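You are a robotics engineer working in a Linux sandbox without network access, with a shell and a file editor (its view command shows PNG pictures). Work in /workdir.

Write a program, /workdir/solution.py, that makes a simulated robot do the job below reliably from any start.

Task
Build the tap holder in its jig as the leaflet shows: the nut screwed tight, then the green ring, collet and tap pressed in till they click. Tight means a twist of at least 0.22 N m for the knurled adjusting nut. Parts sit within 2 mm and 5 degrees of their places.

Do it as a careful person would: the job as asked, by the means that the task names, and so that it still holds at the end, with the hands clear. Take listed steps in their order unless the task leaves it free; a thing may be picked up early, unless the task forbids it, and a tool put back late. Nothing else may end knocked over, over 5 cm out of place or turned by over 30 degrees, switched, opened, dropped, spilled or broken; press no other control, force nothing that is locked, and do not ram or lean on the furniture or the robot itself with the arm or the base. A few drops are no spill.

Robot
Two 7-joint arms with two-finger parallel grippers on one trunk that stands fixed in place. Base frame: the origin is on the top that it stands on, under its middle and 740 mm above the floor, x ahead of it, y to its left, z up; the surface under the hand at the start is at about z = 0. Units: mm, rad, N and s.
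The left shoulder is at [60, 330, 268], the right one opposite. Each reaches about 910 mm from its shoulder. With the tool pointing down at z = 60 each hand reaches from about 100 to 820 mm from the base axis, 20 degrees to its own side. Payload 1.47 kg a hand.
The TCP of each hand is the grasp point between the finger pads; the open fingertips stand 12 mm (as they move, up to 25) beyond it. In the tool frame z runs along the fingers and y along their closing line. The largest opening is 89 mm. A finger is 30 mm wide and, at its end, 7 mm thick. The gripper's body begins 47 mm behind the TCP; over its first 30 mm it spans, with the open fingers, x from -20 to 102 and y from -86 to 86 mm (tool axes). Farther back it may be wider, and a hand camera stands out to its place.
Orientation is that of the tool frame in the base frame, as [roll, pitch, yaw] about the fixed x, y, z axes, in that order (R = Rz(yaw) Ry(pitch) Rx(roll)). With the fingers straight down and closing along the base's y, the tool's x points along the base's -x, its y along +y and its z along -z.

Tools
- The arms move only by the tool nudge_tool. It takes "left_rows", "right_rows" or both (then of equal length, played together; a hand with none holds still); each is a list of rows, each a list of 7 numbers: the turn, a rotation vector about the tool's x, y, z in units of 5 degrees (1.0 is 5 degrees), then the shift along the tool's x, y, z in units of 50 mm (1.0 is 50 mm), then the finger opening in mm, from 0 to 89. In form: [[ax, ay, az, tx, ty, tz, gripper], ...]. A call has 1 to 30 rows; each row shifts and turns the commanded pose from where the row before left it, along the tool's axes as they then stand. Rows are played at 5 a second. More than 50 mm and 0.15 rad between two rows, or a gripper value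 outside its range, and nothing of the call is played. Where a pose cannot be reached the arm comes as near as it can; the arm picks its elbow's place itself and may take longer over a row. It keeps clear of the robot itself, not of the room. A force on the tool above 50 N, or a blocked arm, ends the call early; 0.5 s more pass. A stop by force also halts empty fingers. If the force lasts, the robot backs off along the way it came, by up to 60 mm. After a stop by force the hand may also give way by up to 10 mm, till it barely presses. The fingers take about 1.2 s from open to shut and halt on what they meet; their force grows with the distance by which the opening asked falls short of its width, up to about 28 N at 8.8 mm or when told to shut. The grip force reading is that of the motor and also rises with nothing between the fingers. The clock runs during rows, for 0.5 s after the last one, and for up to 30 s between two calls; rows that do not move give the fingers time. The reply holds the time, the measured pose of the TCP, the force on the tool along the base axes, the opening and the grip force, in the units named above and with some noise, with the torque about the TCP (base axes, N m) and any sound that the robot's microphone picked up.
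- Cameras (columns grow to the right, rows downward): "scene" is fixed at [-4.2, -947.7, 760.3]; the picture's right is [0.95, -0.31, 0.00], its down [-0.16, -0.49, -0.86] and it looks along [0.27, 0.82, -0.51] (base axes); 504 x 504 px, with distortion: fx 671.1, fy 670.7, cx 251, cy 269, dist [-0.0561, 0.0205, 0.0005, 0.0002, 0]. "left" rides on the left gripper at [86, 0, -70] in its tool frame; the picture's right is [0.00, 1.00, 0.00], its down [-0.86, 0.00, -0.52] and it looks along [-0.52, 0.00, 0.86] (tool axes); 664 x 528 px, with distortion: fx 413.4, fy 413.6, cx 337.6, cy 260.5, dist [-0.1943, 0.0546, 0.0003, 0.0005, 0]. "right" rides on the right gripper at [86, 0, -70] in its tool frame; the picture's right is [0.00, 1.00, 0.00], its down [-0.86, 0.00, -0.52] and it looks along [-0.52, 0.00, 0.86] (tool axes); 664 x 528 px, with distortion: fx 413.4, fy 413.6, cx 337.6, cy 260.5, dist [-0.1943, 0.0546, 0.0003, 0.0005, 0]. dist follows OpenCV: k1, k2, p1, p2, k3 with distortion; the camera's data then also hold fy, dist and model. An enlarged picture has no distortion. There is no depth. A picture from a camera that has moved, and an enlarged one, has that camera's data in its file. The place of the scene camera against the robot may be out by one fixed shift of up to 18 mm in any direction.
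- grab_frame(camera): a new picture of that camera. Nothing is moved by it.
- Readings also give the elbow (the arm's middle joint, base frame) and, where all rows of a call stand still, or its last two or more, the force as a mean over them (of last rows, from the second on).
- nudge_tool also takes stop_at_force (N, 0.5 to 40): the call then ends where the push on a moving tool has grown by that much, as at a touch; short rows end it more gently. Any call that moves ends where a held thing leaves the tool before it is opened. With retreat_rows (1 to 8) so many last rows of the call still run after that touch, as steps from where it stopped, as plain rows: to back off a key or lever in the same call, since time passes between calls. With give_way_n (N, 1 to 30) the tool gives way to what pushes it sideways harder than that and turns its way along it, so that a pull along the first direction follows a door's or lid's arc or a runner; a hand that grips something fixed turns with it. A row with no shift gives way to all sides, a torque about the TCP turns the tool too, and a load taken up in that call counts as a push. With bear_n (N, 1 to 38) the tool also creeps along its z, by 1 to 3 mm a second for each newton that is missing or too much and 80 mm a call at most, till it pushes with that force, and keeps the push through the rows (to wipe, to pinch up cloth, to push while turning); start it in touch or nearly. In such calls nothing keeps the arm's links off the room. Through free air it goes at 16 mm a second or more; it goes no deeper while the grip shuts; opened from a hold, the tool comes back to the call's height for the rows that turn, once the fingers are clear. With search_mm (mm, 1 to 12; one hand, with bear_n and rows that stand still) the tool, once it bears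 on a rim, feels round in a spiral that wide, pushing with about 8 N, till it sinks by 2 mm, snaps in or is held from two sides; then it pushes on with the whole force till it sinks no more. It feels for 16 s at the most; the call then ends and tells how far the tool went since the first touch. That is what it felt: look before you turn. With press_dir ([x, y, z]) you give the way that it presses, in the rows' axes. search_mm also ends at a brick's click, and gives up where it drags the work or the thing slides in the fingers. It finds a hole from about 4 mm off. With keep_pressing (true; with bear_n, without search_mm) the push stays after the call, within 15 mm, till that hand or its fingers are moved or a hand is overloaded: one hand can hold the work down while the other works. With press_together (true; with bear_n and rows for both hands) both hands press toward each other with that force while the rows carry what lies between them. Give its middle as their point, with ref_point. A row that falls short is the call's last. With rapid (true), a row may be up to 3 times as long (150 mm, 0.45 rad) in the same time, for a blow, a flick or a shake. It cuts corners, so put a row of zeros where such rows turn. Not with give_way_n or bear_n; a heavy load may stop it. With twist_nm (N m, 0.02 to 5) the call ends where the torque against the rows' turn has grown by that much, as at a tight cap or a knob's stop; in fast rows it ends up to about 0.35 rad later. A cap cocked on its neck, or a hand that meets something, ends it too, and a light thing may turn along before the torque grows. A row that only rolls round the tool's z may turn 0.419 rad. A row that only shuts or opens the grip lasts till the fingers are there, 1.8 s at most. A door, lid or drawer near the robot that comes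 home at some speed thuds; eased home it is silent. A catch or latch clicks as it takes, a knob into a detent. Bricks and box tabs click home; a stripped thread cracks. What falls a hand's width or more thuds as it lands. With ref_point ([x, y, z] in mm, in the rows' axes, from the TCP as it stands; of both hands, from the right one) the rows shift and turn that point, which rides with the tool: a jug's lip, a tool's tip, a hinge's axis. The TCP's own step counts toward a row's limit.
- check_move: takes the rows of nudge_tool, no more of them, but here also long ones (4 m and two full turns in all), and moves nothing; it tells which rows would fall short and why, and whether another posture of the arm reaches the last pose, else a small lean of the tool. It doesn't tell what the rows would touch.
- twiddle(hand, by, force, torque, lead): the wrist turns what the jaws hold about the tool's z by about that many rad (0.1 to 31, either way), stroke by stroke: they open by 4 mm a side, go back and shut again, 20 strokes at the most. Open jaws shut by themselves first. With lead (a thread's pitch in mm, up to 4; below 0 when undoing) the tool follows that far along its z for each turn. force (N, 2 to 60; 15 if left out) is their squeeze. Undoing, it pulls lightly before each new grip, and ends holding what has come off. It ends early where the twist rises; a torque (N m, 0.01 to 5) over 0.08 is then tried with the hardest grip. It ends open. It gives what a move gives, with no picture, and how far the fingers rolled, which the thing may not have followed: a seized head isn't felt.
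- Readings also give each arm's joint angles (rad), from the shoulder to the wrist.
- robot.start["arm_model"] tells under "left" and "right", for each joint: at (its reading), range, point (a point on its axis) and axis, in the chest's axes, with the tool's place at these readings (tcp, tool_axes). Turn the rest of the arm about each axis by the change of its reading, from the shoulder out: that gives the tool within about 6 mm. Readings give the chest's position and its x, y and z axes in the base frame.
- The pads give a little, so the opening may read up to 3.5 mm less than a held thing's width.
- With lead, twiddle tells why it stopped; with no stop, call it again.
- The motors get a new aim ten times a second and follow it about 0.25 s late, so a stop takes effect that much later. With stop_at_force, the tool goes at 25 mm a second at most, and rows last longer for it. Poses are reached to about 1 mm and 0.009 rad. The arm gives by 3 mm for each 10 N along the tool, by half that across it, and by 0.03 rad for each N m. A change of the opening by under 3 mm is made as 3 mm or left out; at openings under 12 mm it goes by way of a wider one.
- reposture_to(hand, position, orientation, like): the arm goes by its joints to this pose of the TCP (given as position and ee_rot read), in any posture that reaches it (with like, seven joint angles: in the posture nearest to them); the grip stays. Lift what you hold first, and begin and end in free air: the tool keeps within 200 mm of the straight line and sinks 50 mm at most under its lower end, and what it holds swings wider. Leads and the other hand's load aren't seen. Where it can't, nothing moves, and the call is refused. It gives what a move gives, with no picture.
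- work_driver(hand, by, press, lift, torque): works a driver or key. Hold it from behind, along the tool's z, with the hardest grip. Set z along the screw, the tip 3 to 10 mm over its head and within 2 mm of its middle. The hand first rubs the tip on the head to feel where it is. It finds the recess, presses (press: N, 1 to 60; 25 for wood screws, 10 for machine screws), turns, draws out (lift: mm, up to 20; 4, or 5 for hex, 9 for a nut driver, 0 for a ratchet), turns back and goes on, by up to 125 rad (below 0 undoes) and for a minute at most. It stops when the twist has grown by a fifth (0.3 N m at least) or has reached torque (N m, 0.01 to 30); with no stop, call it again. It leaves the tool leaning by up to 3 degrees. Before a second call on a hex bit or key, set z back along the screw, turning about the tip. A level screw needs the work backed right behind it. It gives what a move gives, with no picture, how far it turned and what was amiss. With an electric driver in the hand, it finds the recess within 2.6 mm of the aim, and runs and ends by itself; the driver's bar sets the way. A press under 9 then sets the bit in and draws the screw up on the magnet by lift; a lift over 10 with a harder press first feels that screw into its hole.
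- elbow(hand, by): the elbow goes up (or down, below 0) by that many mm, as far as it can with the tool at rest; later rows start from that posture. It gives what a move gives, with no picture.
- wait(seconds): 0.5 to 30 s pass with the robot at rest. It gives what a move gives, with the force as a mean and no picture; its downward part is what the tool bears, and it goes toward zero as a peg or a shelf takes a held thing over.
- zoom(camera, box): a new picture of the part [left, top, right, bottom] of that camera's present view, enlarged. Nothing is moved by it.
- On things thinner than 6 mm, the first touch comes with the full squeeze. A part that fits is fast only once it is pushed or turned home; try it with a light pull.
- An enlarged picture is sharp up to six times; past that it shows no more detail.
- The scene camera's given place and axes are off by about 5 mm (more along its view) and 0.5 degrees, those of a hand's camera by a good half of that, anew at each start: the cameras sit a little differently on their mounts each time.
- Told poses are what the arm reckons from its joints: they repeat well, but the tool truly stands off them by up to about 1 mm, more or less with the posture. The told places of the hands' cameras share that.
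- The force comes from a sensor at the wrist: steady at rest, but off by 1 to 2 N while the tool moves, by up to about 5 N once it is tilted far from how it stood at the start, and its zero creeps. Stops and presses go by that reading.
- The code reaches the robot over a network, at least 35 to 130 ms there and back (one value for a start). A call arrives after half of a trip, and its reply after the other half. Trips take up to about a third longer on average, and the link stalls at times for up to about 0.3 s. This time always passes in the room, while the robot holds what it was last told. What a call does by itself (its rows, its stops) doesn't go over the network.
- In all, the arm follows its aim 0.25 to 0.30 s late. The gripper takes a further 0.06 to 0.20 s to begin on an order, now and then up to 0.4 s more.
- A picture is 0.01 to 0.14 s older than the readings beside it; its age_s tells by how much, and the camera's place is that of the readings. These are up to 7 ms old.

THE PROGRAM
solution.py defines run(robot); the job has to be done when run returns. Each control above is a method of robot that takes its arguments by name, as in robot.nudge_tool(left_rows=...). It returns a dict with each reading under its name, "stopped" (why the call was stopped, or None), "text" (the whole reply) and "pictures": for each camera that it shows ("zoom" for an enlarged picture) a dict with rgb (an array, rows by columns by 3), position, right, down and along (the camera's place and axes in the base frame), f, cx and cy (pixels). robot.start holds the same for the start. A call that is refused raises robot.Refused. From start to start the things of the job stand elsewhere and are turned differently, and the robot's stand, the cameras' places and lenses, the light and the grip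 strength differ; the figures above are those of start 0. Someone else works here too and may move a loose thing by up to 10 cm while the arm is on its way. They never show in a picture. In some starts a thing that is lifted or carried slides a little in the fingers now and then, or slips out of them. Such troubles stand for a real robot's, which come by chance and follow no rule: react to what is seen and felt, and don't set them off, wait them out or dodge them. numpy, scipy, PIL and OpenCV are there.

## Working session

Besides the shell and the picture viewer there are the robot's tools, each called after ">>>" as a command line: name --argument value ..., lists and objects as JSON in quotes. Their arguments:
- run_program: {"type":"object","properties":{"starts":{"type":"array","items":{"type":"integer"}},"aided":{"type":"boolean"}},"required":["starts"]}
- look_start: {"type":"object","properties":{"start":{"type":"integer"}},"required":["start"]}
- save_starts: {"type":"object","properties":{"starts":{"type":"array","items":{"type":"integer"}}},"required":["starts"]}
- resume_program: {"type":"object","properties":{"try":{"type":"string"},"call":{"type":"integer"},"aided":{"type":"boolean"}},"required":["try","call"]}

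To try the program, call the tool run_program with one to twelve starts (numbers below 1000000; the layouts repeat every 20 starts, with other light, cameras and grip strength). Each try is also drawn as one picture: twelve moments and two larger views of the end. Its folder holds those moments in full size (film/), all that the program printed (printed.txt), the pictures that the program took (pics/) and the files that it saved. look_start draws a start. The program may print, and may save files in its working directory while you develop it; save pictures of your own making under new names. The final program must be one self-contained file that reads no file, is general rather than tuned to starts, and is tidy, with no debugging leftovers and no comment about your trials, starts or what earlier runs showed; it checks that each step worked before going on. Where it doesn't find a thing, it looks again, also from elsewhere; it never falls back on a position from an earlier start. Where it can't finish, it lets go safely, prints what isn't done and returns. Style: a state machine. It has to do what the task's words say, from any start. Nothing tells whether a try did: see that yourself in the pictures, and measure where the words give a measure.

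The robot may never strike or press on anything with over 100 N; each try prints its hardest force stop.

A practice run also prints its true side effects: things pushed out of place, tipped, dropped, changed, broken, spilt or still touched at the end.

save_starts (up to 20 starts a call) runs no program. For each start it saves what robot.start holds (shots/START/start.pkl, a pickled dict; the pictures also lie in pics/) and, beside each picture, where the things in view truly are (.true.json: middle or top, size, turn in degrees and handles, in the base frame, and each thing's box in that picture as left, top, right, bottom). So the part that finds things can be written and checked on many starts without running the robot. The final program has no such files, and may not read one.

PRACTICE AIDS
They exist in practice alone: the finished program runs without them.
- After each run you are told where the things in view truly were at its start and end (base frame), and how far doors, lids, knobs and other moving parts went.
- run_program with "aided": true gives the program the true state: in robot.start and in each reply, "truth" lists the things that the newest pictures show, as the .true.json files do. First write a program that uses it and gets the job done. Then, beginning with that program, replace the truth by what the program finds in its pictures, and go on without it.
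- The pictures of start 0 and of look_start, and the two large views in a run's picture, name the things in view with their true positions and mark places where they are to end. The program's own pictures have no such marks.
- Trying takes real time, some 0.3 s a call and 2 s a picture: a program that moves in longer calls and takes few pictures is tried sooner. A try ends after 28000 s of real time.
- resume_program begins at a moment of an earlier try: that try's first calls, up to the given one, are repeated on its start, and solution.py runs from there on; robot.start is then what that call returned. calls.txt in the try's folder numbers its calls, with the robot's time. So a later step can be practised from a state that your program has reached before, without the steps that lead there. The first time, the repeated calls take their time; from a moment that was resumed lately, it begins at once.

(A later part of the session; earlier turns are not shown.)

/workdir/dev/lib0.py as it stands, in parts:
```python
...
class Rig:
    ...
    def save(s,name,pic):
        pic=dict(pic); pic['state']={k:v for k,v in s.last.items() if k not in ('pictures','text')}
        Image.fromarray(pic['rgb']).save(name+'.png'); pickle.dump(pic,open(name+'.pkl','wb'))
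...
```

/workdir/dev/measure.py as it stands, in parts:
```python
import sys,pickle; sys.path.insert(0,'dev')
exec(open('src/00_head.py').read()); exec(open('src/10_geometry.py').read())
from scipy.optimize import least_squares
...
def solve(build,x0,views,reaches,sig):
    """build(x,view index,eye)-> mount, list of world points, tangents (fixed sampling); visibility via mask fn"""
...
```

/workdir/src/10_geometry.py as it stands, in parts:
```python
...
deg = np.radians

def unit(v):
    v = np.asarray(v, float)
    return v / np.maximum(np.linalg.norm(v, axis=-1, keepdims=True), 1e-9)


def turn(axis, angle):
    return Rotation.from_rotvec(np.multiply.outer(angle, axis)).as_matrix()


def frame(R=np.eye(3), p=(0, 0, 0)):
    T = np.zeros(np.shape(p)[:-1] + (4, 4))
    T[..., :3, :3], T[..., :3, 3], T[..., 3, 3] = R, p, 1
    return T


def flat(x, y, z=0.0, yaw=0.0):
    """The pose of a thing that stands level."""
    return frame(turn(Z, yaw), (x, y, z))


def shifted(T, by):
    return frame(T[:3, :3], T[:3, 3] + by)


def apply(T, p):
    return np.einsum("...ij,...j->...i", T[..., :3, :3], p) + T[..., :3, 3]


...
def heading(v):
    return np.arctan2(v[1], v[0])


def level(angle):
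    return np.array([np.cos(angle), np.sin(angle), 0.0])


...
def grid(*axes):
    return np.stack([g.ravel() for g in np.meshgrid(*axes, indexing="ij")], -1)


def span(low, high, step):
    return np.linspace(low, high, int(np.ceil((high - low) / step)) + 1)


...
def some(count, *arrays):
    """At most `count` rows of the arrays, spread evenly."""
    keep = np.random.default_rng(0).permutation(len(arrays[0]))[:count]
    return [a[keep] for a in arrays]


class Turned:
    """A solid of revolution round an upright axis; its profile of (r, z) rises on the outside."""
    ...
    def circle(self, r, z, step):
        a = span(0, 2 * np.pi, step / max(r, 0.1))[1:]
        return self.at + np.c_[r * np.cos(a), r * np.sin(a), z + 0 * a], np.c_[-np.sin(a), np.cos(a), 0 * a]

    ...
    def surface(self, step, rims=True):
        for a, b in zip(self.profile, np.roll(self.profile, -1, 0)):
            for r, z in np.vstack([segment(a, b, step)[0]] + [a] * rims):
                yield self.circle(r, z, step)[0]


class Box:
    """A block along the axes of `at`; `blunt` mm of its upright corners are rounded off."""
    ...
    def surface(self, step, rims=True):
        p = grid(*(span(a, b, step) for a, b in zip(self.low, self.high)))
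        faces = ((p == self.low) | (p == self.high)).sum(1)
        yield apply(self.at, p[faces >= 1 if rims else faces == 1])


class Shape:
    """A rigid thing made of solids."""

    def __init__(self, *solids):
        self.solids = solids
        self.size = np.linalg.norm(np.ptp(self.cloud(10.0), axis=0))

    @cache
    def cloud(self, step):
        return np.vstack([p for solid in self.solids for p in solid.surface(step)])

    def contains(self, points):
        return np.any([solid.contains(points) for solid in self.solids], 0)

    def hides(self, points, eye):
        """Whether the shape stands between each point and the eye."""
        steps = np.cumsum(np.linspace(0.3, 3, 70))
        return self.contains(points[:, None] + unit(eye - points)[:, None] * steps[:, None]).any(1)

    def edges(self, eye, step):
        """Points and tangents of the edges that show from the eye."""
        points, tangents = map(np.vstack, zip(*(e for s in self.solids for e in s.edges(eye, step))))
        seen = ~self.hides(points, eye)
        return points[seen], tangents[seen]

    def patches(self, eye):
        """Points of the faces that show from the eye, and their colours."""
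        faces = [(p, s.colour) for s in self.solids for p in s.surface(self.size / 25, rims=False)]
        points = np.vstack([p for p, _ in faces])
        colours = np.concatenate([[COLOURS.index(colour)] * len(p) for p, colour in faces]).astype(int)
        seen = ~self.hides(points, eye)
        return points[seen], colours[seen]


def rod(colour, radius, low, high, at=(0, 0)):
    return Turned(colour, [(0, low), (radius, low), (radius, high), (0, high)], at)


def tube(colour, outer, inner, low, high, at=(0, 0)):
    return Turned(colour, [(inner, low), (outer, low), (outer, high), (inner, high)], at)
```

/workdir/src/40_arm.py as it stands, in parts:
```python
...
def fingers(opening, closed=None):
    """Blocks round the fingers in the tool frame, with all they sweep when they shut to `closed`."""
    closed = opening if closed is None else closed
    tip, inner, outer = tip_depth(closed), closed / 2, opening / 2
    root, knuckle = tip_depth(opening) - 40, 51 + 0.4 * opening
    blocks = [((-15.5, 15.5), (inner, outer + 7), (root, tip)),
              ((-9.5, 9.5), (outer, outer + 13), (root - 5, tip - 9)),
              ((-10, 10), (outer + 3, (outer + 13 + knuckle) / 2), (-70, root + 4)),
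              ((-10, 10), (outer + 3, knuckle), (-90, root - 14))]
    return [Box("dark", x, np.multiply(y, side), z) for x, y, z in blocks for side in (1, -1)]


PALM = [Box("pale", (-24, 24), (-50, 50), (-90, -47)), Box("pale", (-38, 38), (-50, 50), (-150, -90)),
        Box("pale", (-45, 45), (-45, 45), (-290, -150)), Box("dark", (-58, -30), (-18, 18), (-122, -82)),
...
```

View /workdir/view/a.png

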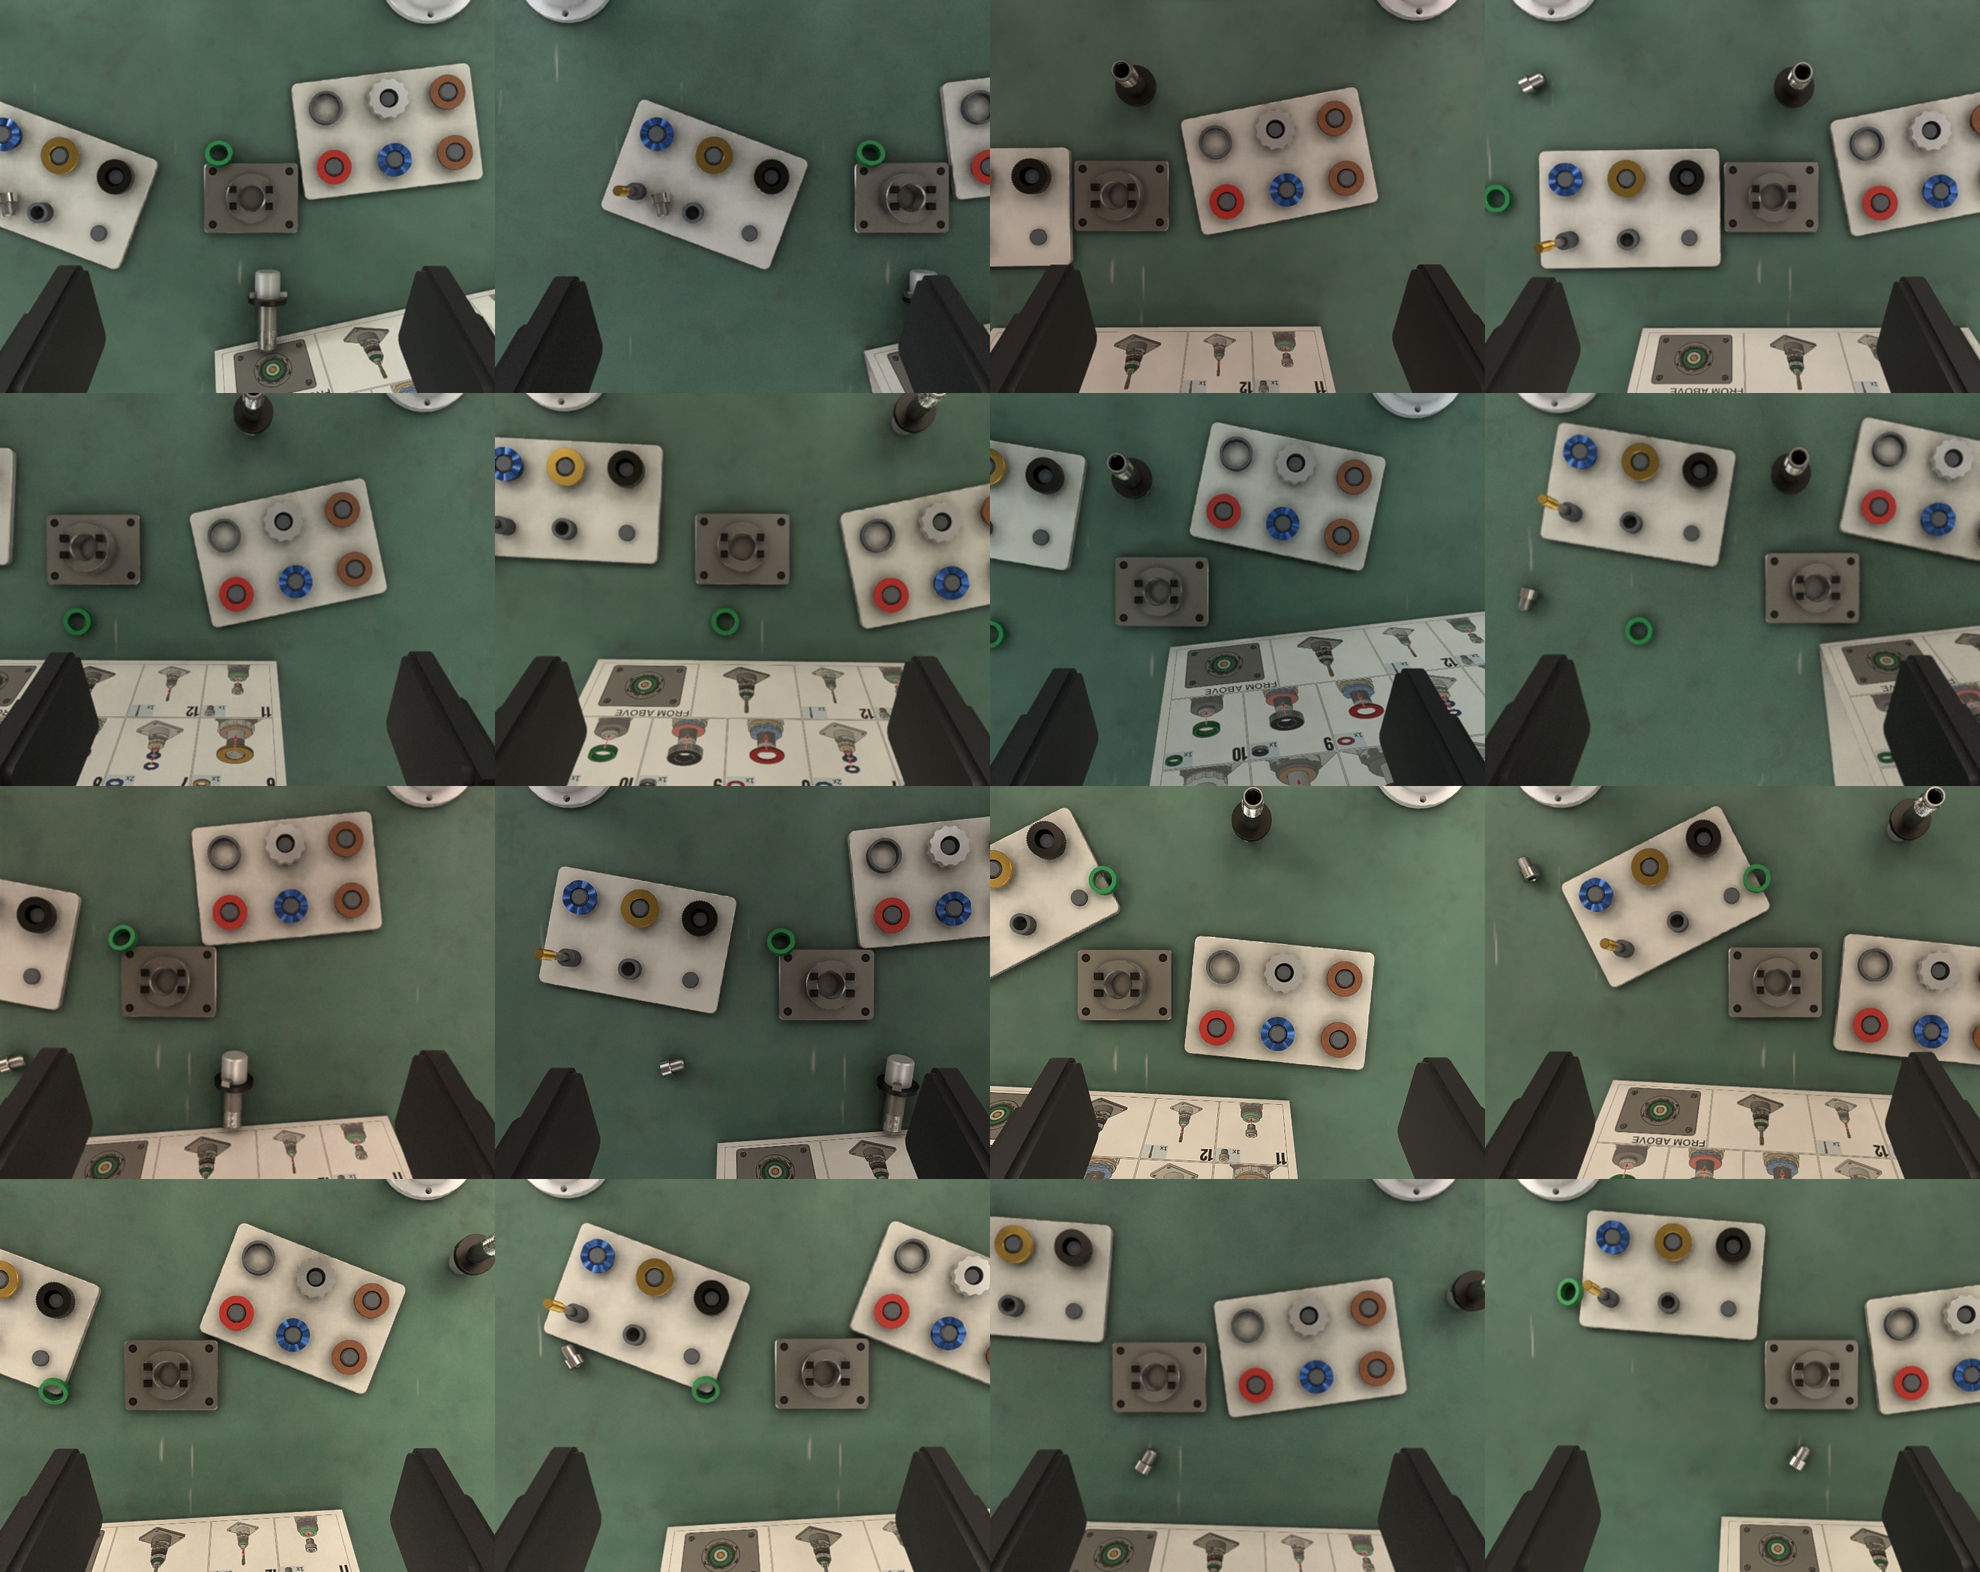

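```bash
cd /workdir && cat > dev/col.py <<'EOF'
import pickle,glob,numpy as np,cv2,collections
np.set_printoptions(precision=2,suppress=True,linewidth=200)
def proj(p,P):
    d=np.array(P,float)-p['position']; return np.stack([d@p['right'],d@p['down']],-1)/(d@p['along'])[...,None]*p['f']+[p['cx'],p['cy']]
def lg(c): c=np.log(np.asarray(c,float)+6); return np.stack([c[...,0]-c[...,1],c[...,2]-c[...,1],c.mean(-1)],-1)
def mat(rgb):
    c=lg(cv2.resize(rgb,None,fx=.25,fy=.25,interpolation=cv2.INTER_AREA)).reshape(-1,3); g=c[(c[:,0]<-.12)&(c[:,1]<-.03)]
    return np.median(g,0),len(g)/len(c)
S=collections.defaultdict(list)
for f in sorted(glob.glob('runs/01[67]_*/data.pkl')):
    D=pickle.load(open(f,'rb'))
    for h in ('left','right'):
        m0=mat(D['views']['wide_%s1'%h]['picture']['rgb'])[0]
        ms=np.array([mat(v['picture']['rgb'])[0] for k,v in D['views'].items() if v['hand']==h and k.startswith(('near','tile','wide'))])
        print(f[9:16],h,m0,'spread',ms.std(0),(ms-m0).min(0)[2].round(2),(ms-m0).max(0)[2].round(2), 'start',mat(D['start'][h]['rgb'])[0]-m0)
        for k,v in D['views'].items():
            if v['hand']!=h or not k.startswith(('fine','hover','tile')): continue
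            p=v['picture']
            for t in v['truth']:
                if t['tilt']>5: continue
                c=np.array(t['centre']); a=np.arange(24)*.26; n=t['name']
                if t['size'][2]<15 and t['size'][0]<60: r=14.7 if n=='size ring' else 17; P=c+np.c_[r*np.cos(a),r*np.sin(a),0*a+t['size'][2]/2]
                elif 'board' in n:
                    y=np.radians(t['yaw']); P=np.array([[c[0]+s*np.cos(y),c[1]+s*np.sin(y),10] for s in (-100,-38,0,38,100)])
                else: continue
                uv=proj(p,P)
                if (uv<5).any() or (uv>[655,330]).any(): continue
                uv=uv.astype(int); S[n,k[:4]].append(np.median(lg(p['rgb'][uv[:,1],uv[:,0]]),0)-m0)
for k in sorted(S):
    v=np.array(S[k]); print(k,len(v),np.percentile(v,3,0),np.median(v,0),np.percentile(v,97,0))
EOF
python dev/col.py
```

```text
start40 left [-0.23 -0.17  4.5 ] spread [0.   0.   0.06] -0.12 0.06 start [-0.01 -0.01 -0.11]
start40 right [-0.23 -0.13  4.5 ] spread [0.01 0.   0.05] -0.12 0.04 start [-0.01 -0.   -0.02]
start41 left [-0.15 -0.17  4.53] spread [0.   0.   0.09] -0.3 0.0 start [-0.02 -0.01 -0.27]
start41 right [-0.2  -0.16  4.57] spread [0.01 0.   0.05] -0.08 0.06 start [-0.01 -0.    0.13]
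start42 left [-0.22 -0.18  4.42] spread [0.   0.   0.05] -0.12 0.03 start [-0.01 -0.01  0.  ]
start42 right [-0.2  -0.19  4.53] spread [0.   0.   0.07] -0.17 0.03 start [-0.01 -0.    0.03]
start45 left [-0.28 -0.14  4.47] spread [0.   0.   0.08] -0.18 0.07 start [-0.01 -0.   -0.03]
start45 right [-0.21 -0.17  4.66] spread [0.01 0.   0.07] -0.2 0.0 start [-0.    0.   -0.12]
start47 left [-0.14 -0.21  4.52] spread [0.   0.   0.08] -0.27 0.0 start [-0.01 -0.   -0.09]
start47 right [-0.19 -0.17  4.52] spread [0.01 0.   0.07] -0.23 0.0 start [-0.01 -0.   -0.09]
start53 left [-0.17 -0.21  4.68] spread [0.   0.   0.08] -0.27 0.01 start [-0.01  0.    0.  ]
start53 right [-0.16 -0.21  4.59] spread [0.   0.   0.06] -0.11 0.1 start [-0.01 -0.   -0.  ]
start54 left [-0.17 -0.22  4.63] spread [0.01 0.   0.08] -0.22 0.0 start [-0.01 -0.   -0.05]
start54 right [-0.18 -0.2   4.7 ] spread [0.   0.   0.06] -0.23 0.0 start [-0.01 -0.   -0.17]
start56 left [-0.19 -0.19  4.45] spread [0.   0.   0.05] -0.09 0.06 start [-0.02 -0.   -0.06]
start56 right [-0.19 -0.2   4.6 ] spread [0.   0.   0.04] -0.09 0.01 start [-0.01 -0.01 -0.11]
start58 left [-0.24 -0.17  4.53] spread [0.01 0.   0.07] -0.2 0.0 start [-0.02 -0.01 -0.22]
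start58 right [-0.24 -0.16  4.52] spread [0.01 0.   0.05] -0.17 0.0 start [-0.01 -0.   -0.11]
('drive ring', 'tile') 23 [0.23 0.09 0.24] [0.24 0.11 0.43] [0.25 0.12 0.65]
('fittings board', 'tile') 12 [0.24 0.08 0.5 ] [0.24 0.08 0.6 ] [0.25 0.09 0.66]
('friction disc', 'tile') 34 [ 0.59 -0.18 -0.25] [ 0.62 -0.17 -0.17] [ 0.64 -0.14  0.01]
('knurled adjusting nut', 'tile') 26 [ 0.28 -0.01 -1.37] [ 0.31  0.02 -1.09] [ 0.33  0.07 -0.46]
('pressure plate', 'tile') 20 [ 0.43 -0.63 -0.43] [ 0.46 -0.61 -0.16] [ 0.47 -0.58  0.26]
('ring board', 'tile') 11 [0.24 0.07 0.51] [0.24 0.08 0.62] [0.25 0.09 0.68]
('size ring', 'tile') 7 [-0.6  -0.37 -0.44] [-0.5  -0.33 -0.21] [-0.06 -0.1   0.01]
('slip washer', 'tile') 23 [ 1.18  0.   -0.4 ] [ 1.29  0.03 -0.25] [ 1.41  0.05 -0.18]
('wave spring', 'tile') 38 [-0.26  0.59 -0.43] [-0.23  0.64 -0.32] [-0.16  0.65 -0.08]
```

```bash
cd /workdir && python - <<'EOF'
s=open('src/10_geometry.py').read()
a=s.index('class Shape:'); b=s.index('def rod(')
s=s[:a]+'''class Shape:
    """A rigid thing made of solids."""

    def __init__(self, *solids):
        self.solids = solids
        low, high = self.cloud(10.0).min(0), self.cloud(10.0).max(0)
        self.height, self.size, self.middle = high[2], max(high - low), Z * high[2] / 2
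        self.round = all(isinstance(s, Turned) and not s.at.any() for s in solids)

    @cache
    def cloud(self, step):
        return np.vstack([p for solid in self.solids for p in solid.surface(step)])

    def contains(self, points):
        return np.any([solid.contains(points) for solid in self.solids], 0)

    def hides(self, points, eye):
        """Whether the shape stands between each point and the eye."""
        steps = np.cumsum(np.linspace(0.3, max(self.size / 40, 2), 70))
        return self.contains(points[:, None] + unit(eye - points)[:, None] * steps[:, None]).any(1)

    def edges(self, eye, count):
        """Points and tangents of the edges that show from the eye."""
        step = self.size * 6 / count
        edges = (edge for solid in self.solids for edge in solid.edges(eye, step))
        points, tangents = map(np.vstack, zip(*edges))
        seen = ~self.hides(points, eye)
        return some(count, points[seen], tangents[seen])

    def patches(self, eye, count):
        """Points of the faces that show from the eye, and their colours."""
        faces = [(p, s.colour) for s in self.solids for p in s.surface(self.size / 20, rims=False)]
        points, colours = some(count * 8, np.vstack([p for p, _ in faces]),
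                               np.concatenate([np.full(len(p), colour) for p, colour in faces]))
        seen = ~self.hides(points, eye)
        return points[seen][:count], colours[seen][:count]

    @cache
    def marks(self, bearing, slope, distance):
        """A few edges and patches, as they show from an eye that stands so from the middle."""
        eye = self.middle + distance * (np.cos(slope) * level(bearing) + np.sin(slope) * Z)
        return *self.edges(eye, 56), *self.patches(eye, 16)


'''+s[b:]
open('src/10_geometry.py','w').write(s)
a=open('src/40_arm.py').read()
a=a.replace('Box("dark"','Box(DARK').replace('Box("pale"','Box(PALE')
open('src/40_arm.py','w').write(a)
EOF
cat > src/20_things.py <<'EOF'


# ---------------------------------------------------------------- the things of the job

MAT, PALE, STEEL, DARK, COPPER, GOLD, RED, BLUE, GREEN = range(9)


@dataclass(frozen=True)
class Kind:
    """A sort of part. Its own z is its axis, from the end that goes in first."""
    name: str
    shape: Shape
    colour: int
    width: float        # across the place where it is gripped
    grip: tuple         # the stretch of its axis where it may be gripped
    leans: tuple        # the angles from upright, in degrees, at which it may lie about

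    @property
    def is_ring(self):
        return self.shape.height < self.width / 2


def ring(name, colour, outer, inner, height, chamfer=0.0):
    c = chamfer
    corners = [(inner + c, 0), (outer - c, 0), (outer, c), (outer, height - c),
               (outer - c, height), (inner + c, height), (inner, height - c), (inner, c)]
    profile = corners if c else corners[::2]
    return Kind(name, Shape(Turned(colour, profile)), colour, 2 * outer, (0, height), (0, 14, 28, 42, 58, 74, 90))


FRICTION_DISC = ring("friction disc", COPPER, 22.0, 11.9, 4.0, 0.5)
DRIVE_RING = ring("drive ring", STEEL, 24.2, 11.9, 9.2)
PRESSURE_PLATE = ring("pressure plate", GOLD, 23.4, 11.9, 5.0, 0.55)
WAVE_SPRING = ring("wave spring", BLUE, 21.0, 11.9, 4.6)
SLIP_WASHER = ring("slip washer", RED, 22.0, 11.9, 3.0, 0.5)
NUT = ring("adjusting nut", DARK, 21.8, 11.7, 12.0)
GREEN_RING = ring("green ring", GREEN, 17.5, 11.9, 10.0, 0.55)
BODY = Kind("holder body", Shape(
    Turned(STEEL, [(0, 0), (13.3, 0), (15.6, 1.9), (15.6, 31.2), (0, 31.2)]),
    Turned(DARK, [(0, 31.2), (24.4, 31.2), (24.4, 37.4), (23.8, 38), (0, 38)]),
    Turned(STEEL, [(0, 38), (11.65, 38), (11.65, 93.6), (10.4, 96), (8.9, 96), (8, 93.4), (8, 76), (0, 76)])),
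    DARK, 23.3, (41, 93), (0, 60, 74, 90, 103, 180))
COLLET = Kind("collet", Shape(
    Turned(STEEL, [(0, 0), (6.4, 0), (7.8, 2), (7.8, 17.1), (0, 17.1)]),
    Turned(STEEL, [(0, 17.1), (11.16, 17.1), (11.16, 28.6), (10.7, 29.1), (5.85, 29.1), (4.75, 28), (4.75, 17.5),
                   (0, 17.5)])),
    STEEL, 22.3, (17.1, 29), (0, 25, 55, 77, 90, 115, 180))
TAP = Kind("tap", Shape(
    rod(STEEL, 4.5, 0, 58), Turned(GOLD, [(0, 58), (5.8, 58), (5.8, 83.5), (4.9, 85), (0, 85)])),
    GOLD, 11.6, (58, 83.5), (0, 75, 89, 104))

JIG = Shape(
    Box(STEEL, (-45, 45), (-60, 60), (0, 9), blunt=5), Box(STEEL, (-44, 44), (-59, 59), (1, 10), blunt=5),
    Turned(STEEL, [(15.9, 10), (30, 10), (30, 37.4), (29.4, 38), (17.3, 38), (15.9, 36.6)]),
    *(rod(DARK, 5.35, 9, 10.2, (34 * x, 49 * y)) for x, y in grid((1, -1), (1, -1))),
    *(Box(DARK, (5.5 * x, 14.35 * x), (17.25 * y, 25.95 * y), (38, 46)) for x, y in grid((1, -1), (1, -1))))


def board(*fixtures, pedestals):
    pedestal = [(0, 10), (17, 10), (17, 20), (10.3, 20), (10.3, 25), (0, 25)]
    return Shape(Box(PALE, (-115, 115), (-75, 75), (0, 10), blunt=8), *fixtures,
                 *(Turned(STEEL, pedestal, at) for at in pedestals))


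RING_BOARD = board(tube(STEEL, 21.3, 17.7, 10, 20.7, (76, -38)),
                   pedestals=[(-76, -38), (0, -38), (-76, 38), (0, 38), (76, 38)])
FITTINGS_BOARD = board(rod(STEEL, 10.5, 10, 15, (-76, 38)), tube(STEEL, 13, 8.6, 10, 25, (0, 38)),
                       tube(STEEL, 11, 5.6, 10, 31.5, (76, 38)), pedestals=[(-76, -38), (0, -38), (76, -38)])
LEAFLET = Shape(Box(PALE, (-210, 210), (0, 298), (-12, 0), at=frame(turn(X, deg(62.8)), (0, -96.5, 0))),
                Box(PALE, (-210, 210), (0, 270), (0, 12), at=frame(turn(X, deg(102)), (0, 96, 0))))
TRUNK = Shape(rod(PALE, 55, 0, 700), *(rod(PALE, radius, 0, top, (60, y))
                                       for y in (330, -330) for radius, top in ((66, 16), (55, 340))))
EOF
cat > src/30_vision.py <<'EOF'


# ---------------------------------------------------------------- seeing

LENS = frame(np.array([[0, 1, 0], [-0.8563, 0, -0.5165], [-0.5165, 0, 0.8563]]).T, (86, 0, -70))

# Tints as log(red / green) and log(blue / green), taken from grey.
TINTS = {MAT: (-0.24, -0.10), COPPER: (0.38, -0.27), GOLD: (0.22, -0.71), RED: (1.05, -0.07),
         BLUE: (-0.47, 0.54), GREEN: (-0.74, -0.43)}


def tint_and_light(rgb):
    c = np.log(np.asarray(rgb, np.float32) + 6)
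    return c[..., ::2] - c[..., 1:2], c.mean(-1)


def ramp(x, zero, one):
    return np.clip((x - zero) / (one - zero), 0, 1)


def gradients(rgb):
    """The edge strength of each pixel, and the same as a complex number at twice the edge's angle."""
    image = cv2.GaussianBlur(np.sqrt(rgb.astype(np.float32) / 255), (0, 0), 0.6)
    slope = (cv2.Sobel(image, -1, 1, 0) + 1j * cv2.Sobel(image, -1, 0, 1)) / 8
    return (abs(slope) ** 2).sum(-1), -(slope ** 2).sum(-1)


class Camera:
    """A hand's camera: its lens, how it truly sits on its mount, and its colour cast."""

    def __init__(self, picture):
        self.f, self.centre = picture["f"], np.array([picture["cx"], picture["cy"]])
        self.size, self.barrel = np.array(picture["rgb"].shape[1::-1]), picture["dist"][0]
        self.mount = np.eye(4)
        tint, light = tint_and_light(cv2.blur(picture["rgb"], (5, 5)))
        on_mat = tint.mean(-1) < -0.11
        self.grey, self.light = np.median(tint[on_mat], 0) - TINTS[MAT], np.median(light[on_mat])

    def box(self, tool, target, radius):
        if target is None:
            return [0, 0, *self.size.tolist()]
        p = apply(np.linalg.inv(tool @ LENS @ self.mount), target)
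        u = p[:2] / p[2]
        half = np.minimum(self.f * radius / p[2] * self.size / self.size[1], self.size / 2)
        middle = np.clip(self.centre + self.f * u * (1 + self.barrel * min(u @ u, 0.6)), half, self.size - half)
        return np.r_[middle - half, middle + half].round().astype(int).tolist()

    def colours(self, rgb):
        """How well each pixel goes with each colour, from 0 to 1."""
        tint, light = tint_and_light(rgb)
        tint, maps = tint - self.grey, {}
        for colour, pure in TINTS.items():
            strength = np.clip(tint @ pure / np.dot(pure, pure), 0.75, 1.3 if colour == MAT else 1.7)
            miss = np.linalg.norm(tint - strength[..., None] * pure, axis=-1)
            maps[colour] = ramp(miss / (0.05 + 0.16 * np.linalg.norm(pure)), 1.6, 0.8)
        on_mat = maps[MAT] > 0.9
        light = light - (np.median(light[on_mat]) if on_mat.mean() > 0.1 else self.light)
        grey = ramp(np.linalg.norm(tint, axis=-1), 0.28, 0.16) * (1 - maps[MAT])
        maps[PALE] = grey * ramp(light, 0.2, 0.45)
        maps[STEEL] = grey * ramp(light, -1.2, -0.7) * (1 - 0.7 * maps[PALE])
        maps[DARK] = ramp(light, -0.3, -0.8) * ramp(np.linalg.norm(tint, axis=-1), 0.4, 0.25) * (1 - maps[MAT])
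        return np.float32([maps[colour] for colour in sorted(maps)])


class View:
    """One picture from a hand, and what it tells about shapes in given poses."""

    def __init__(self, picture, camera, tool, opening):
        axes = np.array([picture["right"], picture["down"], picture["along"]]).T
        self.told = frame(Rotation.from_matrix(axes).as_matrix(), picture["position"])
        self.camera, self.tool, self.opening, self.rgb = camera, tool, opening, picture["rgb"]
        self.f, self.centre = picture["f"], np.array([picture["cx"], picture["cy"]])
        self.size = np.array(self.rgb.shape[1::-1])
        strength, edge = gradients(self.rgb)
        self.edge = np.dstack([edge.real, edge.imag]).astype(np.float32)
        self.faint = max(12 * np.median(strength), 4e-5)
        self.clear = np.ones(self.rgb.shape[:2], np.uint8)
        for block in fingers(opening + 2, opening - 1)[:6]:
            outline = self.project(apply(tool, block.corners())).clip(-3000, 3000).astype(np.int32)
            cv2.fillConvexPoly(self.clear, cv2.convexHull(outline), 0)
        self.scaled = {}

    @property
    def pose(self):
        return self.told @ self.camera.mount

    @property
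    def eye(self):
        return self.pose[:3, 3]

    def project(self, points):
        p = (points - self.eye) @ self.pose[:3, :3]
        return p[..., :2] / np.maximum(p[..., 2:], 5) * self.f + self.centre

    def bearings(self, points, tangents):
        """The directions of edges in the picture, as complex numbers."""
        return unit(self.project(points + 0.01 * tangents) - self.project(points), 1e-12) @ (1, 1j)

    def shows(self, points, screens=()):
        """Whether each point is in the picture, and neither behind a finger nor behind one of the screens."""
        pixel = self.project(points)
        column, row = pixel.clip(0, self.size - 1).astype(int).T
        between = abs(apply(np.linalg.inv(self.tool), points)[:, 1]) < self.opening / 2 + 0.3
        shown = ((pixel > 3) & (pixel < self.size - 4)).all(1) & (between | (self.clear[row, column] > 0))
        for thing in screens:
            own = np.linalg.inv(thing.pose)
            shown[shown] = ~thing.shape.hides(apply(own, points[shown]), apply(own, self.eye))
        return shown

    def maps(self, grain, place):
        """The picture's scale, edge directions and colours, coarse enough for errors of `grain` at the place."""
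        depth = max((place - self.eye) @ self.pose[:3, 2], 50)
        level_of_detail = min(round(3 * np.log2(2.5 / grain * depth / self.f)), 0)
        if level_of_detail not in self.scaled:
            scale = 2 ** (level_of_detail / 3)
            rgb = cv2.resize(self.rgb, None, fx=scale, fy=scale, interpolation=cv2.INTER_AREA)
            clear = cv2.resize(self.clear, rgb.shape[1::-1], interpolation=cv2.INTER_NEAREST)
            strength, edge = gradients(rgb)
            strength, real, imag = (cv2.GaussianBlur(a, (0, 0), 1.0) for a in (strength, edge.real, edge.imag))
            directions = np.float32([real, imag] / (strength + 1.2e-4))
            layers = np.vstack([self.camera.colours(rgb), directions]) * clear
            self.scaled[level_of_detail] = scale, np.pad(layers, ((0, 0), (1, 1), (1, 1)))
        return self.scaled[level_of_detail]

    def sampler(self, places, offsets, grain):
        """A function that reads layers of the maps at each offset from each place."""
        scale, layers = self.maps(grain, places.mean(0))
        rows, columns = layers.shape[1:]
        lens = self.pose[:3, :3] @ np.array([[self.f * scale, 0, 0], [0, self.f * scale, 0],
                                             [*(self.centre + 0.5) * scale + 1, 1]])
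        a, b = np.float32((places - self.eye) @ lens).T, np.float32(offsets @ lens).T
        near = 1 / np.maximum(a[2, :, None] + b[2], 5)
        column = ((a[0, :, None] + b[0]) * near).clip(0, columns - 1).astype(np.int32)
        row = ((a[1, :, None] + b[1]) * near).clip(0, rows - 1).astype(np.int32)
        at = row * columns + column
        return lambda layer, which: layers.take(at[:, which] + np.int32(layer) * (rows * columns))

    def score(self, shape, attitude, places, grain):
        """How well the picture goes with the shape in this attitude at each of the places."""
        place, R = places.mean(0), attitude[:3, :3]
        eye = (self.eye - place - attitude[:3, 3]) @ R - shape.middle
        bearing = heading(eye) if shape.round else round(heading(eye) * 3) / 3
        marks = shape.marks(0 if shape.round else bearing, round(np.arcsin(unit(eye)[2]) * 12) / 12,
                            1.5 ** round(np.log(np.linalg.norm(eye)) / np.log(1.5)))
        if shape.round:
            R = R @ turn(Z, bearing)
        points, tangents, patches, colours = marks
        offsets, count = np.vstack([points, patches]) @ R.T + attitude[:3, 3], len(points)
        doubled = self.bearings(place + offsets[:count], tangents @ R.T) ** 2 / count
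        read = self.sampler(places, offsets, grain)
        edges = read(-2, slice(count)) @ doubled.real + read(-1, slice(count)) @ doubled.imag
        return edges + 0.4 * read(colours, slice(count, None)).mean(1)

    def tinted(self, colour, places, radius):
        """The share of the picture round each place that has this colour."""
        around = grid(*[np.linspace(-radius, radius, 7)] * 2, [0])
        return self.sampler(places, around, 2.5)(colour, slice(None)).mean(1)

    def match(self, points, tangents, reach):
        """Looks across each edge of a shape for edges in the picture. Gives, in mm at the point: the
        direction across, the distances to the best few edges, their strengths, and a pixel's size."""
        pixel, across = self.project(points), self.bearings(points, tangents) * 1j
        grain = (points - self.eye) @ self.pose[:3, 2] / self.f
        steps = span(-1, 1, 0.5 / (reach / grain.mean() + 2.5)) * (reach / grain.mean() + 2.5)
        path = (pixel @ (1, 1j))[:, None] + across[:, None] * steps
        edge = cv2.remap(self.edge, np.float32(path.real), np.float32(path.imag), cv2.INTER_CUBIC) @ (1, 1j)
        along = np.maximum((edge * -across[:, None].conj() ** 2).real, 0)
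        power = along ** 3 / (abs(edge) ** 2 + 1e-18)
        before, here, after = power[:, :-2], power[:, 1:-1], power[:, 2:]
        peaks = np.where((here >= before) & (here > after), here / (here + self.faint), 0)
        exact = steps[1:-1] + (steps[1] - steps[0]) * np.clip(
            (after - before) / (4 * here - 2 * before - 2 * after + 1e-12), -0.5, 0.5)
        best = np.argsort(-peaks * np.exp(-(steps[1:-1] / steps[-1]) ** 2), 1)[:, :6]
        normal = np.c_[across.real, across.imag]
        inward = np.c_[normal, -(normal * (pixel - self.centre)).sum(1) / self.f] @ self.pose[:3, :3].T
        return inward, np.take_along_axis(exact, best, 1) * grain[:, None], np.take_along_axis(peaks, best, 1), grain


@dataclass
class Thing:
    """A shape in a pose, and how well the pictures went with that."""
    shape: Shape
    pose: np.ndarray
    outline: float = 0.0
    colour: float = 0.0

    @property
    def quality(self):
        return self.outline + 0.4 * self.colour

    @property
    def centre(self):
        return apply(self.pose, self.shape.middle)

    @property
    def axis(self):
        return self.pose[:3, 2]

    def cloud(self, step):
        return apply(self.pose, self.shape.cloud(step))


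def search(views, shape, attitudes, places, grain, count):
    """The few poses, each an attitude at one of the places, that go best with the views."""
    found = []
    if len(places):
        cell = 0.3 * min(np.linalg.norm(view.eye - places.mean(0)) for view in views)
        cells = np.unique(((places - places.min(0)) // cell) @ (1, 100, 10000), return_inverse=True)[1]
        for spots in (places[cells == i] for i in range(cells.max() + 1)):
            for attitude in attitudes:
                score = sum(view.score(shape, attitude, spots, grain) for view in views)
                found.append((score.max(), Thing(shape, shifted(attitude, spots[score.argmax()]))))
    poses, probes = [], np.array([[0, 0, 0], [0, 0, shape.size], [shape.size / 2 * (not shape.round), 0, 0]])
    for _, thing in sorted(found, key=lambda f: -f[0])[:400]:
        where = apply(thing.pose, probes)
        if all(abs(where - apply(pose, probes)).max() > shape.size * 0.3 for pose in poses):
            poses.append(thing.pose)
    return poses[:count]


def levers(points, inward, origin, axes):
    """How far points move across their edges for each shift and turn along the axes at the origin."""
    return np.c_[inward @ axes, np.cross(points - origin, inward) @ axes]


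def nudged(origin, axes, change):
    R = turn(axes @ change[3:], 1.0)
    return frame(R, origin - R @ origin + axes @ change[:3])


def align(views, shape, pose, spread, reach, axes=np.eye(3), screens=(), mount_spread=None):
    """Fits the shape's edges to those in the views. `spread` tells how far the pose may be out, in three
    shifts and three turns along the axes. With `mount_spread`, the camera's mount is fitted along with it."""
    spread = np.r_[spread, np.zeros(6) if mount_spread is None else mount_spread]
    thing, total = Thing(shape, pose), np.zeros(12)
    for stage in (1.0, 0.6, 0.3):
        parts, outlines = [], []
        for view in views:
            points, tangents = shape.edges(apply(np.linalg.inv(thing.pose), view.eye), 300)
            points, tangents = apply(thing.pose, points), tangents @ thing.pose[:3, :3].T
            shown = view.shows(points, screens)
            outlines.append(max(shown.sum(), 0.6 * len(shown)))
            if shown.sum() > 10:
                inward, gaps, strengths, grain = view.match(points[shown], tangents[shown], reach * stage)
                rows = np.c_[levers(points[shown], inward, thing.centre, axes),
                             -levers(points[shown], inward, view.eye, view.pose[:3, :3])]
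                parts.append((rows * spread, gaps, strengths, np.maximum(0.7 * grain, 0.16 if len(views) < 2 else 0.25)))
        if not parts:
            return thing
        rows, gaps, strengths, fine = map(np.concatenate, zip(*parts))
        change = np.zeros(12)
        for share in np.linspace(0.6, 0.25 if stage > 0.5 else 0.0, 6):
            width = np.maximum(reach * stage * share, fine)
            pull = strengths * np.exp(-0.5 * ((gaps - (rows @ change)[:, None]) / width[:, None]) ** 2)
            weight = pull.sum(1) / (pull.sum(1) + 0.25) / width ** 2 / 4
            wanted = (pull * gaps).sum(1) / (pull.sum(1) + 1e-9)
            change = np.linalg.solve(rows.T @ (rows * weight[:, None]) + np.eye(12),
                                     rows.T @ (weight * wanted) - total)
        total += change
        pull = strengths * np.exp(-0.5 * ((gaps - (rows @ change)[:, None]) / (1.5 * fine[:, None])) ** 2)
        thing = Thing(shape, nudged(thing.centre, axes, (change * spread)[:6]) @ thing.pose,
                      pull.max(1).sum() / sum(outlines))
        camera = views[0].camera
        camera.mount = camera.mount @ nudged(np.zeros(3), np.eye(3), (change * spread)[6:])
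    thing.colour = np.mean([colour_share(view, thing, screens) for view in views])
    return thing


def colour_share(view, thing, screens):
    """How well the thing's faces have their colours in the view."""
    points, colours = thing.shape.patches(apply(np.linalg.inv(thing.pose), view.eye), 80)
    points = apply(thing.pose, points)
    shown = view.shows(points, screens)
    if not shown.any():
        return 0.0
    place = thing.centre[None]
    return view.sampler(place, points[shown] - place, 1.0)(colours[shown], slice(None)).mean()


def attitudes_of(kind, grain, resting):
    """The ways in which a part may lie: with its middle at the origin, or resting on a level through it."""
    shape, attitudes = kind.shape, []
    for lean in deg(kind.leans):
        around = 1 + int(np.sin(lean) * np.pi * shape.size / grain / (3.2 if kind.is_ring else 2))
        for yaw in np.arange(around) * 2 * np.pi / around:
            R = turn(Z, yaw) @ turn(Y, lean)
            shift = -R @ shape.middle
            if resting:
                shift[2] = -(shape.cloud(4.0) @ R[2]).min()
            attitudes.append(frame(R, shift))
    return attitudes
EOF
python - <<'EOF'
s=open('/workdir/src/10_geometry.py').read()
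s=s.replace('''def unit(v):
    v = np.asarray(v, float)
    return v / np.maximum(np.linalg.norm(v, axis=-1, keepdims=True), 1e-9)''','''def unit(v):
    v = np.asarray(v, float)
    return v / np.maximum(np.linalg.norm(v, axis=-1, keepdims=True), 1e-12)''')
open('/workdir/src/10_geometry.py','w').write(s)
s=open('/workdir/src/30_vision.py').read().replace("self.project(points), 1e-12)","self.project(points))")
open('/workdir/src/30_vision.py','w').write(s)
EOF
cat > dev/off.py <<'EOF'
import glob,pickle,time,sys,os
os.environ['OMP_NUM_THREADS']=os.environ['OPENBLAS_NUM_THREADS']='1'
for f in sorted(glob.glob('/workdir/src/*.py')): exec(compile(open(f).read(),f,'exec'))
from PIL import Image
np.set_printoptions(precision=2,suppress=True,linewidth=200)
def load(f):
    D=pickle.load(open(f,'rb')); cams={h:Camera(D['start'][h]) for h in ('left','right')}
    class L(dict):
        def __missing__(s,k):
            v=D['views'][k]; s[k]=View(v['picture'],cams[v['hand']],v['tool'],v['opening']); return s[k]
    return D,L(),cams
def overlay(v,things,label=''):
    im=v.rgb.copy()
    for t in things:
        p,_=t.shape.edges(apply(np.linalg.inv(t.pose),v.eye),300 if t.shape.size*v.f/np.linalg.norm(t.centre-v.eye)>120 else 60); p=apply(t.pose,p); p=p[v.shows(p)]
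        for a,b in v.project(p): cv2.circle(im,(int(a*16),int(b*16)),14,(255,0,255),-1,cv2.LINE_AA,4)
    cv2.putText(im,label,(5,20),0,.6,(255,255,0),2); return im[:524,:660]
def sheet(ims,cols,out='/workdir/view/a.png',width=1980):
    ims=[cv2.resize(i,(660,524)) for i in ims]
    while len(ims)%cols: ims.append(ims[0]*0)
    M=np.vstack([np.hstack(ims[i:i+cols]) for i in range(0,len(ims),cols)]); k=min(1,width/M.shape[1])
    Image.fromarray(cv2.resize(M,None,fx=k,fy=k,interpolation=cv2.INTER_AREA)).save(out)
KINDS={'holder body':BODY,'friction disc':FRICTION_DISC,'drive ring':DRIVE_RING,'pressure plate':PRESSURE_PLATE,'wave spring':WAVE_SPRING,'slip washer':SLIP_WASHER,'knurled adjusting nut':NUT,'size ring':GREEN_RING,'tap collet':COLLET,'machine tap':TAP}
FILES=sorted(glob.glob('/workdir/runs/01[67]_*/data.pkl'))
EOF
cat > dev/t_furn.py <<'EOF'
exec(open('/workdir/dev/off.py').read())
ims=[]
for f in FILES[:int(sys.argv[1])]:
    D,V,cams=load(f); wide=[V['wide_%s%d'%(h,k)] for h in cams for k in (0,1)]; out=[]
    for name,shape,yaws,xs,grain in (('leaflet',LEAFLET,span(-2.4,-.75,.05),(380,780),9),('ring board',RING_BOARD,span(-np.pi,np.pi,.1)[1:],(130,560),7),('fittings board',FITTINGS_BOARD,span(-np.pi,np.pi,.1)[1:],(130,560),7),('jig',JIG,span(-np.pi/2,np.pi/2,.13)[1:],(150,560),5)):
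        t=time.time(); places=grid(span(*xs,grain),span(-480,480,grain),[0])
        vs=wide[1::2]
        P=search(vs,shape,[flat(0,0,0,y) for y in yaws],places,grain,4); t1=time.time()
        fits=sorted((align(wide,shape,p,[10,10,1,0,0,.1],grain*1.3) for p in P),key=lambda f:-f.quality); b=fits[0]; out.append(b)
        tr=[x for x in D['truth'] if x['name']==name]
        print(f[18:25],name,b.pose[:3,3],'%.1f'%np.degrees(heading(b.pose[:3,0])),[(x['centre'][:2],x['yaw']) for x in tr][:1],np.array([[f.outline,f.colour] for f in fits]).ravel(),'t %.1f %.1f'%(t1-t,time.time()-t1))
    ims+=[overlay(wide[1],out),overlay(wide[3],out)]
sheet(ims[:6],3)
EOF
python dev/t_furn.py 2
```

```text
start40 leaflet [598.57 280.49   1.18] -77.5 [([596.0, 279.0], -78.0)] [0.25 0.7  0.12 0.38 0.12 0.24 0.11 0.21] t 0.6 0.9
start40 ring board [ 334.18 -150.77   -1.19] -110.3 [([265.0, 275.0], -83.0)] [0.54 0.68 0.5  0.67 0.53 0.5  0.49 0.47] t 2.3 0.7
start40 fittings board [ 334.46 -150.93   -1.04] -110.4 [([333.0, -153.0], -111.0)] [0.63 0.75 0.58 0.67 0.5  0.47 0.5  0.46] t 1.9 0.6
start40 jig [351.31 102.07  -0.54] 0.2 [] [0.69 0.89 0.35 0.73 0.31 0.77 0.31 0.72] t 2.8 2.0
start41 leaflet [616.71  -7.22   0.94] -89.6 [([616.0, -5.0], -90.0)] [0.25 0.73 0.17 0.3  0.13 0.39 0.15 0.24] t 0.3 0.9
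start41 ring board [304.95 149.44  -1.82] -78.8 [([306.0, 152.0], -79.0)] [0.56 0.69 0.53 0.65 0.49 0.74 0.44 0.72] t 0.8 0.6
start41 fittings board [ 365.4  -234.57    0.41] -89.2 [([365.0, -231.0], -89.0)] [0.55 0.78 0.55 0.67 0.55 0.64 0.52 0.7 ] t 0.8 0.6
start41 jig [350.71 -53.45  -0.67] 0.3 [] [0.6  0.88 0.31 0.78 0.29 0.71 0.28 0.74] t 0.7 2.1
```

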